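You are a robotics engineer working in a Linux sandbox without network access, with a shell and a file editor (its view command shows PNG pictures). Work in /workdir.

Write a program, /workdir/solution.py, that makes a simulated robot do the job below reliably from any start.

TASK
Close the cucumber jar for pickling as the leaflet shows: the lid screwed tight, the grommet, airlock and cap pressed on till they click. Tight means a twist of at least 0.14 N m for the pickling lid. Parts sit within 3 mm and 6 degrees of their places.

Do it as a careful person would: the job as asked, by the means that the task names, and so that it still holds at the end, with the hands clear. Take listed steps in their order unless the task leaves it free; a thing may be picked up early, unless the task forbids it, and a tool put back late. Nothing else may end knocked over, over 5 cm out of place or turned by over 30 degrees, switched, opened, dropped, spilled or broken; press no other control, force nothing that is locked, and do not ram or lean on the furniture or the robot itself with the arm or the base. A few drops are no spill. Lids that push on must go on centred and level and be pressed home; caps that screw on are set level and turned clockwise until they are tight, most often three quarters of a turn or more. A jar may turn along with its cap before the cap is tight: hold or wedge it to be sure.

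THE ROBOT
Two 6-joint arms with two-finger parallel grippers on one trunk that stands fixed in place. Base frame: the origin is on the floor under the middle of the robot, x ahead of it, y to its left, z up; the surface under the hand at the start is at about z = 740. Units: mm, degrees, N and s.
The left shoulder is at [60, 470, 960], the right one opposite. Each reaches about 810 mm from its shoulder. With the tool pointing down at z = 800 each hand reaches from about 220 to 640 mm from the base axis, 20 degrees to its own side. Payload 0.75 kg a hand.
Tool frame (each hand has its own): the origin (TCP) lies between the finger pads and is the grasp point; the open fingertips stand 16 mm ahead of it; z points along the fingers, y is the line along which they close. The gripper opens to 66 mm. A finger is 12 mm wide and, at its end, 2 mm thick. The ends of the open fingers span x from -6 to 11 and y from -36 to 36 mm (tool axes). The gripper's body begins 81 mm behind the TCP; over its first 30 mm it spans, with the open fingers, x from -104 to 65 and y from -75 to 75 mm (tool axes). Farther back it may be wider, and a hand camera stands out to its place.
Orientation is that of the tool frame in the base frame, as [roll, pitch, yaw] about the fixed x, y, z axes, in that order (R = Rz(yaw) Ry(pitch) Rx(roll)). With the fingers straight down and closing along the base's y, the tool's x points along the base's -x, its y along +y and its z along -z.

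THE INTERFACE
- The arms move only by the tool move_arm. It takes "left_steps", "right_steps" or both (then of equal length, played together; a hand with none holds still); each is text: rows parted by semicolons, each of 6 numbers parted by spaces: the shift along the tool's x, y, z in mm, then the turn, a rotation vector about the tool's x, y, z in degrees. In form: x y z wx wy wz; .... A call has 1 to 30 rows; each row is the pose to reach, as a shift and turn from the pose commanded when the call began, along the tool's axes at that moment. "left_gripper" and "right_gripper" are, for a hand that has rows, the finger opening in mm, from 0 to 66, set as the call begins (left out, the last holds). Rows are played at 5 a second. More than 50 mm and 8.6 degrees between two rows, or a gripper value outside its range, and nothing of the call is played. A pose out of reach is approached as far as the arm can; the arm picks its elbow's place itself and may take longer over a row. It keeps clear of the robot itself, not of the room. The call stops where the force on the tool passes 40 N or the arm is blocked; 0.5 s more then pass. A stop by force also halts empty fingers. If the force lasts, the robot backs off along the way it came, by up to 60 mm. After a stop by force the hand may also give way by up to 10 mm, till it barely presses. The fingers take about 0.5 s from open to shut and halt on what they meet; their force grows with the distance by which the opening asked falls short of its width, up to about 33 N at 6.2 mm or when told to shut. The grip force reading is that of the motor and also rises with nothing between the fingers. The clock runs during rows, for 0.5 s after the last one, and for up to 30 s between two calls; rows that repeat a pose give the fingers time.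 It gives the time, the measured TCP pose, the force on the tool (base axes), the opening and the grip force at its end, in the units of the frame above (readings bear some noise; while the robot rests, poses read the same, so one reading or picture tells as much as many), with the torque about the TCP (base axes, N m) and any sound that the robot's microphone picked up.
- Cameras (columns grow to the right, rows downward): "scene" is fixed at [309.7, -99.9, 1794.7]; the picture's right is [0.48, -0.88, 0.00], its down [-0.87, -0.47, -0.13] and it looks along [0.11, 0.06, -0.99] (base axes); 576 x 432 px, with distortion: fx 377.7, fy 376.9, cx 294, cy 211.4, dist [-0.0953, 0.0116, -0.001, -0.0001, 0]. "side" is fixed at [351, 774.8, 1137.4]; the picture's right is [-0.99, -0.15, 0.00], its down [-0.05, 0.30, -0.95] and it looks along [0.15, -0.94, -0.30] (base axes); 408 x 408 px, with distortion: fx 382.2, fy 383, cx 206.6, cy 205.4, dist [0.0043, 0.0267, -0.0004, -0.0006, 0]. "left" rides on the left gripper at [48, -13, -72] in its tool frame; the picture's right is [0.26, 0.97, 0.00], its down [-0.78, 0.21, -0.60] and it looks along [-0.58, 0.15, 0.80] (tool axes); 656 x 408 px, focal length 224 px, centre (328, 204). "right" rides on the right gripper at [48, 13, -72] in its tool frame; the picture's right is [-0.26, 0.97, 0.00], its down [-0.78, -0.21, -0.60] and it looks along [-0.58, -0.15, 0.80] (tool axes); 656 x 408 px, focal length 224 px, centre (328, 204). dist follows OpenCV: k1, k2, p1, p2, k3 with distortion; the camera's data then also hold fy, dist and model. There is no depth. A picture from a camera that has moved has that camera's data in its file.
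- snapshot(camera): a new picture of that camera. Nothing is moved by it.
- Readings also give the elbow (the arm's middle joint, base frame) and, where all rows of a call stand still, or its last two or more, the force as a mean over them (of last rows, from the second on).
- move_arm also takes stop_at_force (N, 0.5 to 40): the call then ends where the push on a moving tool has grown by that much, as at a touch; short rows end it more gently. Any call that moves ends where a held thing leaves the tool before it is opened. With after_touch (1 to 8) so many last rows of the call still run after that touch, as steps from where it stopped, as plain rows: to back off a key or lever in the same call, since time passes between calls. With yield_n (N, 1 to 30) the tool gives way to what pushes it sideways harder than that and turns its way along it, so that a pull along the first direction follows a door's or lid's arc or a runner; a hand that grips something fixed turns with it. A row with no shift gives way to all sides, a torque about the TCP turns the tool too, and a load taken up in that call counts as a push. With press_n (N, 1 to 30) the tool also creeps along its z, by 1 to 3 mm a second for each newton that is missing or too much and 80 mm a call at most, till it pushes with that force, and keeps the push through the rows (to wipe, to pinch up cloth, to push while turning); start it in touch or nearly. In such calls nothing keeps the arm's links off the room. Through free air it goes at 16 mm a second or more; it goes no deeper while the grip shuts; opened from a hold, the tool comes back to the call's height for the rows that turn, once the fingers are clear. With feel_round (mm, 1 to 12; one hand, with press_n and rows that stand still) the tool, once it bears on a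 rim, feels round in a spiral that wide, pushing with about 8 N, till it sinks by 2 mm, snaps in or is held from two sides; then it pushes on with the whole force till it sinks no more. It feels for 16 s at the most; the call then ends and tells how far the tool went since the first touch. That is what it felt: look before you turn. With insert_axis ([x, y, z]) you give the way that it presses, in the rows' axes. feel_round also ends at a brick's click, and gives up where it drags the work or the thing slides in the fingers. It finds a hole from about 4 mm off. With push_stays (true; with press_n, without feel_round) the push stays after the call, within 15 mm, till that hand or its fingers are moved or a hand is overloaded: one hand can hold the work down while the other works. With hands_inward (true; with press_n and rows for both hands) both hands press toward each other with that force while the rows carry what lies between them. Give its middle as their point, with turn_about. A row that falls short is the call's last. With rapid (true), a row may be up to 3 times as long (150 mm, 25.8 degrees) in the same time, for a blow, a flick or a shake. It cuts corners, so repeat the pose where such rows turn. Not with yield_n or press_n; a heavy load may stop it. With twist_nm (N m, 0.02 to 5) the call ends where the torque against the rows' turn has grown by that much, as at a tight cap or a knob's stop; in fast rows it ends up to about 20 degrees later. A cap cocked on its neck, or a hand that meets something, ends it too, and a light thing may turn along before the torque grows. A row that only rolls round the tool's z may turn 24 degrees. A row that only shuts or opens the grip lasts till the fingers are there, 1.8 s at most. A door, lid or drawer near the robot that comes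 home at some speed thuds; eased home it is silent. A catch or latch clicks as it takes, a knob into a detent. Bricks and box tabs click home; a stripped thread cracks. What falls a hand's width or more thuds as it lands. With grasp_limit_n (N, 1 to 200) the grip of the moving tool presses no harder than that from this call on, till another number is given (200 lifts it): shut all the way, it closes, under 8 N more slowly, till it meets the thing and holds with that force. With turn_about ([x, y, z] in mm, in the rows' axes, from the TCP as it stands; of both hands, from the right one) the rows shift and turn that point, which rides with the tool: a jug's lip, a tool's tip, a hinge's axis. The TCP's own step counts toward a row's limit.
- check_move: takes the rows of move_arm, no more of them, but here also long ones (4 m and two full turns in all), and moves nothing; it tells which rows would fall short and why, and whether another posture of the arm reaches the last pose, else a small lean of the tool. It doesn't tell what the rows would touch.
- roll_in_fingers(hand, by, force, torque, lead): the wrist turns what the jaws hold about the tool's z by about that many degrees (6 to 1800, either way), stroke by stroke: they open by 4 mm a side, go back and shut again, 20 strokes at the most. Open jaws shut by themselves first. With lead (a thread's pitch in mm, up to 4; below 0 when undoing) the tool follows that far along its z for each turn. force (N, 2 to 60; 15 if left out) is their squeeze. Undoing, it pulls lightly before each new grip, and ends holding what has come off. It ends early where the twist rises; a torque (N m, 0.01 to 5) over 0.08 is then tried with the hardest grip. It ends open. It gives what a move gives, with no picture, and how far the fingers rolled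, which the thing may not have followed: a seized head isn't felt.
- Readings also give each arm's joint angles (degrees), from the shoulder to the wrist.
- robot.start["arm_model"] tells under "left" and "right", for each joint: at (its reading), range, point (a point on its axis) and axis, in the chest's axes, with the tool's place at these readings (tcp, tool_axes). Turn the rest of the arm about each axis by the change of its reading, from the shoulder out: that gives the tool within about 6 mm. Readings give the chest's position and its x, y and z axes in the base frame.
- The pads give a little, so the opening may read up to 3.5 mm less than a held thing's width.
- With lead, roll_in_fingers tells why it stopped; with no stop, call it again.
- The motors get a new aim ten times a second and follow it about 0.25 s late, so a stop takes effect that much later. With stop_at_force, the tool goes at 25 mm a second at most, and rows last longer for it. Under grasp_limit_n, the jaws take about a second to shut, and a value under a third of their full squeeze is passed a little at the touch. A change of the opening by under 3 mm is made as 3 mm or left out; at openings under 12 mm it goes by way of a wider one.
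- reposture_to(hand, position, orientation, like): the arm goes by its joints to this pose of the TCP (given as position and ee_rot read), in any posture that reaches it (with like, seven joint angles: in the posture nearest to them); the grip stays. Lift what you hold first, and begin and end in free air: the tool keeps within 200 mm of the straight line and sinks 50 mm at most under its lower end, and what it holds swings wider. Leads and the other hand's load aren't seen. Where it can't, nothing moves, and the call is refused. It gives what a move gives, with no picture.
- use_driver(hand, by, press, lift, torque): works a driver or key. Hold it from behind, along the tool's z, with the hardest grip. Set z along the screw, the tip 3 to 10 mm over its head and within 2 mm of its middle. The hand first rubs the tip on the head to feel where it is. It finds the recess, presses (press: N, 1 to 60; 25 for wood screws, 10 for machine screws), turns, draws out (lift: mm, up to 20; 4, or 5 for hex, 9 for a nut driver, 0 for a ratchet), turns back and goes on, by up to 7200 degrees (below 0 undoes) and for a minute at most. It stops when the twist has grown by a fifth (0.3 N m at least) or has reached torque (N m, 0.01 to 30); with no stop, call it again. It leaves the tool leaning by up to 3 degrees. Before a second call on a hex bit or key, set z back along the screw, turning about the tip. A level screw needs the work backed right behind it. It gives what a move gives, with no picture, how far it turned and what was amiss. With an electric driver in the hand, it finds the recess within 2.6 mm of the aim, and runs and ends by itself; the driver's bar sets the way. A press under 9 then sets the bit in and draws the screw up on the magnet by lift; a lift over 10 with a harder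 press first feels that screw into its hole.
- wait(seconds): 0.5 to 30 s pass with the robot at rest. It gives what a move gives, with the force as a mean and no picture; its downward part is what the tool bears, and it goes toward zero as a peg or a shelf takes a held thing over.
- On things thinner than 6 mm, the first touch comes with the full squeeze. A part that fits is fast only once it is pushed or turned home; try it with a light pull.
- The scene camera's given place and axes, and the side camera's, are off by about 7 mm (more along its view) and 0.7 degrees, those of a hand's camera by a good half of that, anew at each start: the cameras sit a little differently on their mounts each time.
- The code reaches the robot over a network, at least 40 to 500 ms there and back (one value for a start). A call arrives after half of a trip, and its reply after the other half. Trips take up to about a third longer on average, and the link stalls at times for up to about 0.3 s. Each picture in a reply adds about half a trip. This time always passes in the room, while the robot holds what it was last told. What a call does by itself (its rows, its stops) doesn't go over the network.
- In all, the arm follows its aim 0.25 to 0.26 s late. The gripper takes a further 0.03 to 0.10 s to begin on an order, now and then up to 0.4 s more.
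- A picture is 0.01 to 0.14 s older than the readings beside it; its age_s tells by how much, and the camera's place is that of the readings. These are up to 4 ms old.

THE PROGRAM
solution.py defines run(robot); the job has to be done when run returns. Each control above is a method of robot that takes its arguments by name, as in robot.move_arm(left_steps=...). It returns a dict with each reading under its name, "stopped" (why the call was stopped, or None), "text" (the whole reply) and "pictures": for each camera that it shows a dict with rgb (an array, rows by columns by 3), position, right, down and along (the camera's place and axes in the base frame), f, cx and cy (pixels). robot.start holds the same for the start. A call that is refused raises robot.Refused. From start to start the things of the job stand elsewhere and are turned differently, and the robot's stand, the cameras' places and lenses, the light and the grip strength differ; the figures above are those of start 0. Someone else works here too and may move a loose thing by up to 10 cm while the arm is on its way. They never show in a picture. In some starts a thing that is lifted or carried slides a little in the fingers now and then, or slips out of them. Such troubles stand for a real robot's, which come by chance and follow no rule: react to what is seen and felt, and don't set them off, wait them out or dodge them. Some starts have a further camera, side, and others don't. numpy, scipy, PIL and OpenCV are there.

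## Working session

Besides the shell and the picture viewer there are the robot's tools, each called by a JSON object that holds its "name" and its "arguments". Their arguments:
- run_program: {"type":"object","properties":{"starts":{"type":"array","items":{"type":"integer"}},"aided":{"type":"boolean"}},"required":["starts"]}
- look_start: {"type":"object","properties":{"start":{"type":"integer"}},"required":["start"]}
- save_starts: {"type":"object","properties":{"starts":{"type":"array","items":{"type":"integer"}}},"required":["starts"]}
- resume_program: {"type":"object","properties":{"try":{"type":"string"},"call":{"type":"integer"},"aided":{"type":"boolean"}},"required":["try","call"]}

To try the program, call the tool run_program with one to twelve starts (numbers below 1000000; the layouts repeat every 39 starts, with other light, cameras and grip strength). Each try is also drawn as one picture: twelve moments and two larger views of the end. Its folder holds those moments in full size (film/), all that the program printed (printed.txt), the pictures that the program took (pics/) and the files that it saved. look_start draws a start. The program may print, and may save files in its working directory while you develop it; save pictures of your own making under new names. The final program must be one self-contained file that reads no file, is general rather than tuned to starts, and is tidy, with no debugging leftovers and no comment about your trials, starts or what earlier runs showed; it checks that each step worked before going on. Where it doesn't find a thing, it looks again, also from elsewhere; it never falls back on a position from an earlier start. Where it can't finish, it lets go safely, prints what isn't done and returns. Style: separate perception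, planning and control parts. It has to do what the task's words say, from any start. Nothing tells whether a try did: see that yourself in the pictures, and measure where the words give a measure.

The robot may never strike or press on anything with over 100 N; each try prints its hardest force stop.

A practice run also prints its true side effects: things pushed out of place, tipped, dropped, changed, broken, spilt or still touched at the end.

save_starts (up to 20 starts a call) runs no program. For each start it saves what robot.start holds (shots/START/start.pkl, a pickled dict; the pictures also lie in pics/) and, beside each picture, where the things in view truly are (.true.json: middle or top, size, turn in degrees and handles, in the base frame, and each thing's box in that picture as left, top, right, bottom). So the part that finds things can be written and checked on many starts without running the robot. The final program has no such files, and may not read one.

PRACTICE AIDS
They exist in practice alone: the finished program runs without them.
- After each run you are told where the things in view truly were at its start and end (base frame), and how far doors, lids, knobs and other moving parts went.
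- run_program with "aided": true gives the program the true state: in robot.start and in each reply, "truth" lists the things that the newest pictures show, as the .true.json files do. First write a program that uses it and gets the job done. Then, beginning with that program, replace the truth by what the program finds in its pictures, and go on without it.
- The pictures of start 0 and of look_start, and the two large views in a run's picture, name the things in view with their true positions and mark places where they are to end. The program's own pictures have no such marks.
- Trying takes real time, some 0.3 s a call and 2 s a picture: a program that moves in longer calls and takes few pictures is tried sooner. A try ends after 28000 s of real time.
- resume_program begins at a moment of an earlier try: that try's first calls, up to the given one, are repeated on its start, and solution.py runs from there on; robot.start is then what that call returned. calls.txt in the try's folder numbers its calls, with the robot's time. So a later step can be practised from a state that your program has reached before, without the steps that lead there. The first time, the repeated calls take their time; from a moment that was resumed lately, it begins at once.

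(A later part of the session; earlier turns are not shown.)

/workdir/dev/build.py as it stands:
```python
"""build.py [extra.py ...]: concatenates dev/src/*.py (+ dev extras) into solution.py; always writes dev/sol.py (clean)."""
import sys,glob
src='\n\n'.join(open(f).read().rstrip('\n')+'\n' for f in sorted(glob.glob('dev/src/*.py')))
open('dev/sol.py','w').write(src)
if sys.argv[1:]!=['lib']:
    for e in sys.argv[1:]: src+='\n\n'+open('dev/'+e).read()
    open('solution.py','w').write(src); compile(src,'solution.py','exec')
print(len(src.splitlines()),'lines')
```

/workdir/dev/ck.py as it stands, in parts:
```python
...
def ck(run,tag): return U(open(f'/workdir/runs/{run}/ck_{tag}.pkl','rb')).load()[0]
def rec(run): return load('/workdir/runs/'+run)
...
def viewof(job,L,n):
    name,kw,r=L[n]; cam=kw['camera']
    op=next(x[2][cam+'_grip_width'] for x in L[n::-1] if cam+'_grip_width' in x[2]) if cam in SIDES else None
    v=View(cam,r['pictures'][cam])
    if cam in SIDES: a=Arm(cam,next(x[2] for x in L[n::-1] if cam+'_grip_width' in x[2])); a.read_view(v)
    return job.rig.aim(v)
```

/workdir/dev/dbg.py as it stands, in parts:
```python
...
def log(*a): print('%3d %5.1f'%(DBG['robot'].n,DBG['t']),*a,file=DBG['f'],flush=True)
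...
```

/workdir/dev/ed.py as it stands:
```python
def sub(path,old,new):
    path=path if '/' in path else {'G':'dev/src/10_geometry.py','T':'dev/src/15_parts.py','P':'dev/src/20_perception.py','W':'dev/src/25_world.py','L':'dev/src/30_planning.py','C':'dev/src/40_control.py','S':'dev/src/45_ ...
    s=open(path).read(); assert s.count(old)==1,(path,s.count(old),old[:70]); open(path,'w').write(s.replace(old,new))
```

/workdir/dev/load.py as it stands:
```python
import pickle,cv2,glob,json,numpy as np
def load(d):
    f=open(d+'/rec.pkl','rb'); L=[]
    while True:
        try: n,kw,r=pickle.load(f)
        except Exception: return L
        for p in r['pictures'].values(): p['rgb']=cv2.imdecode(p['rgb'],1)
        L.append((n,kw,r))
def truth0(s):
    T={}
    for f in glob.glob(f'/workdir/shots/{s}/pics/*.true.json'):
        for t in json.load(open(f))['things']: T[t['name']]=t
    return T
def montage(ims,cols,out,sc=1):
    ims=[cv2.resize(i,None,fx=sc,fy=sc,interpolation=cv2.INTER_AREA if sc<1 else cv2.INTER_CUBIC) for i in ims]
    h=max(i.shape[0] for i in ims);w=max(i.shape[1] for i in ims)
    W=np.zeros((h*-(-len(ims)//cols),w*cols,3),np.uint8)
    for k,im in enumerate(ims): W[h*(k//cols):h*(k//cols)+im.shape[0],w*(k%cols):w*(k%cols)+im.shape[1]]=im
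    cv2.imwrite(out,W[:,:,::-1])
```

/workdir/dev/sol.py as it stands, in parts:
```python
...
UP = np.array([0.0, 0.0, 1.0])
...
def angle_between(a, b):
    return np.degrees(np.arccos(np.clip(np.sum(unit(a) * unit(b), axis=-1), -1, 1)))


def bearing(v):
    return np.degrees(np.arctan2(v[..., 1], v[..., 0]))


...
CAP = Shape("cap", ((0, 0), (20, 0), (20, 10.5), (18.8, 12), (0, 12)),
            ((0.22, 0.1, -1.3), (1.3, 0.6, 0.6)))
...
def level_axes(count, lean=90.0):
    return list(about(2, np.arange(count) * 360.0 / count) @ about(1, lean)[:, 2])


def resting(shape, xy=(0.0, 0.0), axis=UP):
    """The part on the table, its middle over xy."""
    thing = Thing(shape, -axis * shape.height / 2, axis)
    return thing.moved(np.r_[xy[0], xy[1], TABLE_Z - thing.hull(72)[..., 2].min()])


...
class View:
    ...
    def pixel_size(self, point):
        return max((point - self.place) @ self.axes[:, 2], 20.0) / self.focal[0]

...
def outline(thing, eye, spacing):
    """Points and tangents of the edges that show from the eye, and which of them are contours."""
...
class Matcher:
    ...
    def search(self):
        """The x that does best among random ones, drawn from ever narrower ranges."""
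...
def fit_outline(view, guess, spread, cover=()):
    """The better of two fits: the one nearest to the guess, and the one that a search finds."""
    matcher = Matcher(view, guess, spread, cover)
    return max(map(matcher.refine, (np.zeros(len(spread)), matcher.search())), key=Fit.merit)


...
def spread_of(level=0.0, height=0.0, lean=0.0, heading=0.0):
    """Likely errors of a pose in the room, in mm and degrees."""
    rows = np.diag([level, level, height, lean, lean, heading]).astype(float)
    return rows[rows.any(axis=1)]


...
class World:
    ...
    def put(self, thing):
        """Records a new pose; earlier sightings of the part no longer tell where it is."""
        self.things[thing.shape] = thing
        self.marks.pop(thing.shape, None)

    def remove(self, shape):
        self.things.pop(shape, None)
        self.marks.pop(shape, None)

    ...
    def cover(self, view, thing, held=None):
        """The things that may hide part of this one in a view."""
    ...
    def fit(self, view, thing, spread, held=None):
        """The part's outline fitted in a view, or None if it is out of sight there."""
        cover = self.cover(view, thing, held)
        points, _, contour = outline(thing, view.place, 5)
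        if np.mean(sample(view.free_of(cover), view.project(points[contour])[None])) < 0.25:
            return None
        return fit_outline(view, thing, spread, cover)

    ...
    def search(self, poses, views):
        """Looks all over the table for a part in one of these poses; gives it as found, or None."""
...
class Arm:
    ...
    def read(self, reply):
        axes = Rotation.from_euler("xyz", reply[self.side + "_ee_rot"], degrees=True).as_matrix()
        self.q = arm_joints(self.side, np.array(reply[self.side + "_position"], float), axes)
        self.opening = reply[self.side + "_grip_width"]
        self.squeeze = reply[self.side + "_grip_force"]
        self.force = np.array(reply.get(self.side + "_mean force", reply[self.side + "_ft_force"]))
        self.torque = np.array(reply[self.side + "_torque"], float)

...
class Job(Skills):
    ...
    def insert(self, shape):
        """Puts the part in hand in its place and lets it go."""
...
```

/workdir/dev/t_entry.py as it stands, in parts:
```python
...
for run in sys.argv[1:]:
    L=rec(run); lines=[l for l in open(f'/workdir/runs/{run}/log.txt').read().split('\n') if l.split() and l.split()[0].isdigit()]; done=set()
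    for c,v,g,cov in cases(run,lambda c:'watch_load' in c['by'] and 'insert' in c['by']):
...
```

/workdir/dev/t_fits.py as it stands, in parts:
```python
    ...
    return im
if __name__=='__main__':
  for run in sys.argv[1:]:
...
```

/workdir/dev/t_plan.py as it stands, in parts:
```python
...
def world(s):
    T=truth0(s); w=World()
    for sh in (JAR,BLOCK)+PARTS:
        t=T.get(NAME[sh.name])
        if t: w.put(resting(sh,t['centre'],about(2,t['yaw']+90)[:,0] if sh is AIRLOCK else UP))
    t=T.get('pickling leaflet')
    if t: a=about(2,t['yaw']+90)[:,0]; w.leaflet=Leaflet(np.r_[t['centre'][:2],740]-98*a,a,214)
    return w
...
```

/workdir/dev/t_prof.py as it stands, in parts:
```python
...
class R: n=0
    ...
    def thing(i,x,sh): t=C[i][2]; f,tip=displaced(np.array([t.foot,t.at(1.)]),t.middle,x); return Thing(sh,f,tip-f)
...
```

View /tmp/m.png

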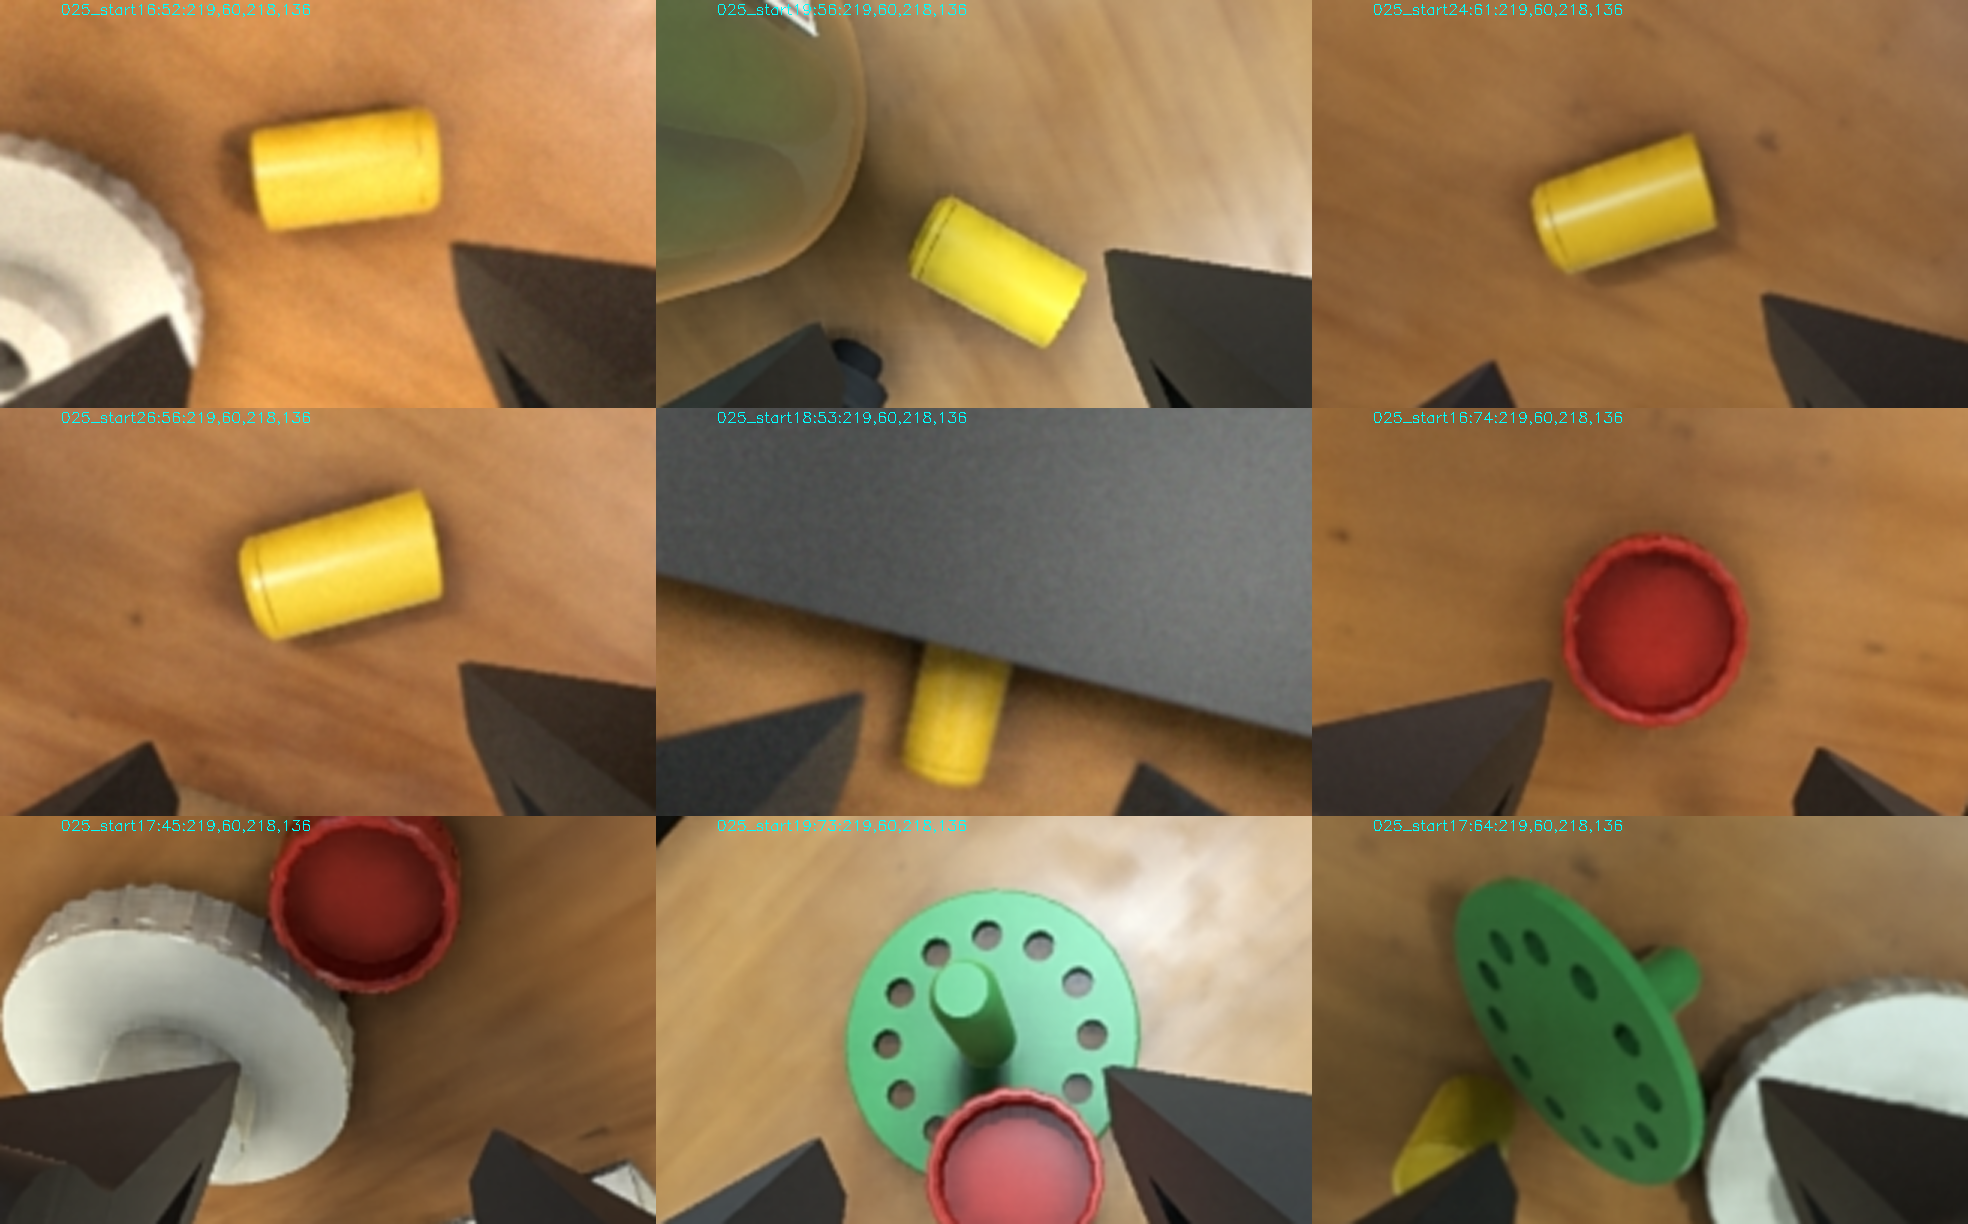

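```bash
cd /workdir && cp -r dev/src dev/src_ctx9 && cat > /tmp/e.py <<'E'
import sys; sys.path.insert(0,'dev')
from ed import sub
sub('T','''    as edges; of a clear part only they and the flanks do. Haze is how broad its contour looks.
    """''','''    as edges; of a clear part only they and the flanks do. Haze is how broad its contour looks.
    Leans are the angles from upright at which it can rest on the table, the usual one first.
    """''')
sub('T','''    haze: float = 0.0

''','''    haze: float = 0.0
    leans: tuple = (0,)

''')
sub('T','''((-1.4, -0.45, -1.0), (-0.58, 0.22, 0.7)))''','''((-1.4, -0.45, -1.0), (-0.58, 0.22, 0.7)), leans=(0, 131))''')
sub('T','''((-0.9, 0.35, -0.8), (-0.45, 0.7, 0.9)))''','''((-0.9, 0.35, -0.8), (-0.45, 0.7, 0.9)), leans=(0, 133))''')
sub('T','''((-0.45, 0.2, -2.6), (-0.05, 0.65, -0.6)))''','''((-0.45, 0.2, -2.6), (-0.05, 0.65, -0.6)), leans=(0, 57, 90, 180))''')
sub('T','''haze=1.0)''','''haze=1.0, leans=(90, 180))''')
sub('T','''((-0.4, -1.8, -0.7), (0.1, -0.32, 1.0)))''','''((-0.4, -1.8, -0.7), (0.1, -0.32, 1.0)), leans=(0, 90, 180))''')
sub('T','''((0, 0), (20, 0), (20, 10.5), (18.8, 12), (0, 12)),
            ((0.22, 0.1, -1.3), (1.3, 0.6, 0.6)))''','''((0, 10), (17.3, 10), (17.3, 0), (20, 0), (20, 10.5), (18.8, 12), (0, 12)),
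            ((0.22, 0.1, -1.3), (1.3, 0.6, 0.6)), leans=(0, 90, 180))''')
E
python3 /tmp/e.py && python3 dev/build.py lib && cat > dev/t_ident.py <<'E'
import sys,re,ast,time; sys.path.insert(0,'dev')
from ck import *
def cases():
    for s in (16,17,18,19,20,24,26):
        run=f'025_start{s}'; L=None; cur=None
        lines=open(f'runs/{run}/log.txt').read().splitlines()
        job=ck(run,'survey'); L=rec(run)
        for l in lines:
            m=re.search(r'DROP (\w+) .* -> (.*)',l)
            if m:
                cur=(m[1],ast.literal_eval(m[2]),[]); job.world.remove(globals()[m[1].upper()])
            if ' PIC ' in l:
                cur[2].append(int(l.split()[0]))
                if 'near' in l:
                    shape=globals()[cur[0].upper()]
                    yield run,job,shape,cur[1],[viewof(job,L,n) for n in cur[2]],cur[2]
                    job.world.put(resting(shape,cur[1][2]))
def poses(shape,xy):
    return [resting(shape,xy,a) for lean in shape.leans for a in level_axes(12 if lean%180 else 1,lean)]
if __name__=='__main__':
  for run,job,shape,t,views,ns in cases():
    if len(sys.argv)>1 and shape.name not in sys.argv[1:]: continue
    w=job.world; res=[]; t0=time.time()
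    for g in poses(shape,np.array(t[2][:2])+[2,-3]):
        fits=[w.fit(v,g,spread_of(4,.5,0,10*g.lying)) for v in views]
        ev=[(f.support-.5)*f.visible*outline(f.thing,v.place,2.5*v.pixel_size(g.middle))[2].sum() if f else 0 for f,v in zip(fits,views)]
        res.append((sum(ev),round(float(angle_between(g.axis,UP))),[round(float(bearing(f.thing.axis))) for f in fits if f],[round(float(f.support),2) for f in fits if f]))
    res.sort(reverse=True); out=[]
    for r in res:
        if not any(r[1]==o[1] and abs((r[2][-1]-o[2][-1]+180)%360-180)<90 for o in out) and r[2]: out.append(r)
    print(run[4:],ns,shape.name,'true',t[:2],'%.0fs'%(time.time()-t0),' | '.join('%.0f %s %s %s'%o for o in out[:3]),flush=True)
E
python3 dev/t_ident.py
```

```text
2175 lines
start16 [33, 35] grommet true (180, 80.0) 1s 59 180 [0, 0] [0.87, 0.83] | 7 0 [0, 0] [0.53, 0.58] | 2 57 [-57, -54] [0.61, 0.43]
start16 [50, 52] float true (89, 42.0) 1s 79 90 [132, 132] [0.98, 0.96] | 66 90 [-47, -48] [0.89, 0.9] | -1 90 [43, 42] [0.56, 0.44]
start16 [72, 74] cap true (180, 32.0) 1s 60 180 [0, 0] [0.93, 0.75] | 58 0 [0, 0] [0.95, 0.79] | -12 90 [-152, -153] [0.31, 0.54]
start16 [95, 98] press true (0, 13.0) 1s 100 0 [0, 0] [0.91, 0.84] | 0 131 [29, 23] [0.67, 0.38] | -41 131 [-89, -82] [0.29, 0.33]
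start17 [42, 45] cap true (180, 9.0) 1s 96 180 [0, 0] [0.87, 0.89] | 87 0 [0, 0] [0.95, 0.94] | 2 90 [157, 144] [0.5, 0.52]
start17 [62, 64] press true (132, 152.0) 1s 99 131 [140, 139] [1.0, 0.9] | -31 131 [-56, -54] [0.41, 0.26] | -78 0 [0, 0] [0.28, 0.17]
start17 [81, 83] weight true (12, 106.0) 1s -10 133 [8, 10] [0.47, 0.44] | -19 133 [-109, -118] [0.39, 0.44] | -54 0 [0, 0] [0.31, 0.38]
start18 [50, 53] float true (90, -91.0) 1s 34 90 [0, 0] [0.82, 0.68] | 28 90 [180, 180] [0.71, 0.69] | 12 180 [0, 0] [0.7, 0.47]
start18 [73, 76] cap true (0, -101.0) 1s 67 0 [0, 0] [0.91, 0.86] | 39 180 [0, 0] [0.66, 0.67] | -5 90 [-124, -122] [0.54, 0.4]
start18 [92, 94] press true (0, 97.0) 1s 95 0 [0, 0] [0.92, 0.73] | -16 131 [-4, -13] [0.31, 0.53] | -33 131 [119, 114] [0.35, 0.35]
start18 [110, 113] weight true (0, 133.0) 1s 127 0 [0, 0] [0.88, 0.86] | -15 133 [0, 12] [0.49, 0.38] | -36 133 [-106, -126] [0.43, 0.29]
start19 [32, 35] grommet true (56, 113.0) 1s 49 57 [37, 35] [0.81, 0.87] | 13 0 [0, 0] [0.63, 0.56] | 11 57 [-162, -148] [0.57, 0.59]
start19 [54, 56] float true (89, 36.0) 1s 62 90 [-57, -57] [0.95, 0.97] | 50 90 [123, 123] [0.86, 0.89] | -7 180 [0, 0] [0.51, 0.4]
start19 [71, 73] cap true (180, -149.0) 1s 27 0 [0, 0] [0.67, 0.67] | 8 180 [0, 0] [0.53, 0.57] | 0 90 [-66, -59] [0.49, 0.51]
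start19 [92, 94] press true (0, 7.0) 1s 84 0 [0, 0] [0.74, 0.85] | -9 131 [-28, -29] [0.37, 0.53] | -34 131 [-142, -140] [0.39, 0.29]
start19 [110, 112] weight true (0, 138.0) 1s 127 0 [0, 0] [0.88, 0.87] | -6 133 [61, 33] [0.43, 0.51] | -27 133 [143, 165] [0.33, 0.44]
start20 [32, 34] grommet true (0, 82.0) 2s 51 0 [0, 0] [0.91, 0.86] | 43 57 [-143, -143] [0.75, 0.88] | 3 90 [177, -165] [0.5, 0.54]
start20 [78, 80] weight true (0, -174.0) 1s 144 0 [0, 0] [0.92, 0.93] | -10 133 [-9, 0] [0.52, 0.38] | -15 133 [-110, -106] [0.42, 0.44]
start20 [96, 98] airlock true (91, 177.0) 1s 62 90 [-91, -93] [0.61, 0.75] | 8 180 [0, 0] [0.57, 0.52] | -10 90 [87, 93] [0.46, 0.48]
start20 [114, 116] lid true (0, -108.0) 0s 150 0 [0, 0] [0.94, 0.88]
start24 [36, 39] grommet true (56, -151.0) 2s 53 57 [66, 66] [0.78, 0.89] | 14 57 [-127, -138] [0.4, 0.76] | -3 90 [-20, -44] [0.47, 0.48]
start24 [59, 61] float true (89, 48.0) 1s 78 90 [-42, -42] [1.0, 0.97] | 61 90 [138, 138] [0.9, 0.87] | 15 0 [0, 0] [0.66, 0.51]
start26 [35, 38] grommet true (56, 91.0) 2s 61 57 [169, 167] [0.86, 0.87] | 13 0 [0, 0] [0.42, 0.76] | 3 57 [-59, -44] [0.69, 0.35]
start26 [54, 56] float true (90, 39.0) 1s 85 90 [-50, -50] [0.99, 1.0] | 65 90 [130, 130] [0.87, 0.9] | -6 0 [0, 0] [0.49, 0.44]
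```

```bash
cd /workdir && cat > /tmp/a.py <<'E'
import sys; sys.path.insert(0,'dev')
from t_ident import *
from dataclasses import replace
for run,job,shape,t,views,ns in cases():
    sl=[round(float(angle_between(v.place-np.array(t[2]),UP))) for v in views]; ds=[round(float(np.linalg.norm(v.place-np.array(t[2])))) for v in views]
    print(run,shape.name,sl,ds)
    if shape is CAP:
        for r in (16.4,16.8,17.3,17.8,18.2):
            S=replace(CAP,profile=((0,10),(r,10),(r,0),(20,0),(20,10.5),(18.8,12),(0,12)))
            fs=[fit_outline(v,resting(S,t[2],-UP),spread_of(3,2.5),job.world.cover(v,resting(S,t[2]))) for v in views]
            print('   ',r,[(round(f.support,2),round(f.visible,2),round(f.thing.foot[2],1)) for f in fs])
E
python3 /tmp/a.py
```

```text
025_start16 grommet [14, 7] [216, 168]
025_start16 float [3, 15] [180, 173]
025_start16 cap [1, 15] [162, 157]
    16.4 [(np.float64(0.99), np.float64(1.0), np.float64(750.6)), (np.float64(0.64), np.float64(1.0), np.float64(750.9))]
    16.8 [(np.float64(0.95), np.float64(1.0), np.float64(751.0)), (np.float64(0.68), np.float64(1.0), np.float64(751.1))]
    17.3 [(np.float64(0.93), np.float64(1.0), np.float64(751.0)), (np.float64(0.78), np.float64(1.0), np.float64(750.7))]
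    17.8 [(np.float64(0.93), np.float64(1.0), np.float64(751.1)), (np.float64(0.88), np.float64(1.0), np.float64(749.8))]
    18.2 [(np.float64(0.96), np.float64(1.0), np.float64(750.3)), (np.float64(0.8), np.float64(1.0), np.float64(749.3))]
025_start16 press [17, 17] [161, 166]
025_start17 cap [27, 32] [145, 163]
    16.4 [(np.float64(0.75), np.float64(1.0), np.float64(750.7)), (np.float64(0.71), np.float64(1.0), np.float64(751.9))]
    16.8 [(np.float64(0.76), np.float64(1.0), np.float64(750.6)), (np.float64(0.76), np.float64(1.0), np.float64(751.9))]
    17.3 [(np.float64(0.85), np.float64(1.0), np.float64(750.2)), (np.float64(0.88), np.float64(1.0), np.float64(751.3))]
    17.8 [(np.float64(0.9), np.float64(1.0), np.float64(749.9)), (np.float64(0.92), np.float64(1.0), np.float64(751.0))]
    18.2 [(np.float64(0.83), np.float64(1.0), np.float64(750.3)), (np.float64(0.83), np.float64(1.0), np.float64(751.1))]
025_start17 press [6, 17] [197, 163]
025_start17 weight [17, 26] [192, 155]
025_start18 float [3, 7] [210, 186]
025_start18 cap [35, 25] [168, 152]
    16.4 [(np.float64(0.67), np.float64(0.9), np.float64(751.2)), (np.float64(0.71), np.float64(1.0), np.float64(750.6))]
    16.8 [(np.float64(0.67), np.float64(0.9), np.float64(751.2)), (np.float64(0.72), np.float64(1.0), np.float64(750.6))]
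    17.3 [(np.float64(0.67), np.float64(0.89), np.float64(751.2)), (np.float64(0.69), np.float64(1.0), np.float64(750.6))]
    17.8 [(np.float64(0.75), np.float64(0.89), np.float64(751.3)), (np.float64(0.7), np.float64(1.0), np.float64(750.7))]
    18.2 [(np.float64(0.81), np.float64(0.9), np.float64(751.3)), (np.float64(0.73), np.float64(1.0), np.float64(750.8))]
025_start18 press [3, 18] [164, 151]
025_start18 weight [19, 19] [184, 156]
025_start19 grommet [12, 5] [183, 162]
025_start19 float [5, 6] [241, 182]
025_start19 cap [7, 7] [174, 157]
    16.4 [(np.float64(0.78), np.float64(1.0), np.float64(751.8)), (np.float64(0.59), np.float64(1.0), np.float64(750.8))]
    16.8 [(np.float64(0.63), np.float64(1.0), np.float64(749.8)), (np.float64(0.85), np.float64(1.0), np.float64(753.6))]
    17.3 [(np.float64(0.88), np.float64(1.0), np.float64(752.7)), (np.float64(0.99), np.float64(1.0), np.float64(753.5))]
    17.8 [(np.float64(0.9), np.float64(1.0), np.float64(753.0)), (np.float64(0.95), np.float64(1.0), np.float64(753.7))]
    18.2 [(np.float64(0.94), np.float64(1.0), np.float64(752.5)), (np.float64(0.99), np.float64(1.0), np.float64(752.8))]
025_start19 press [7, 16] [173, 161]
025_start19 weight [5, 5] [163, 173]
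025_start20 grommet [12, 25] [209, 161]
025_start20 weight [2, 13] [173, 161]
025_start20 airlock [2, 14] [227, 202]
025_start20 lid [7, 12] [179, 161]
025_start24 grommet [31, 18] [170, 167]
025_start24 float [6, 17] [184, 178]
025_start26 grommet [34, 31] [161, 153]
025_start26 float [6, 15] [169, 168]
```

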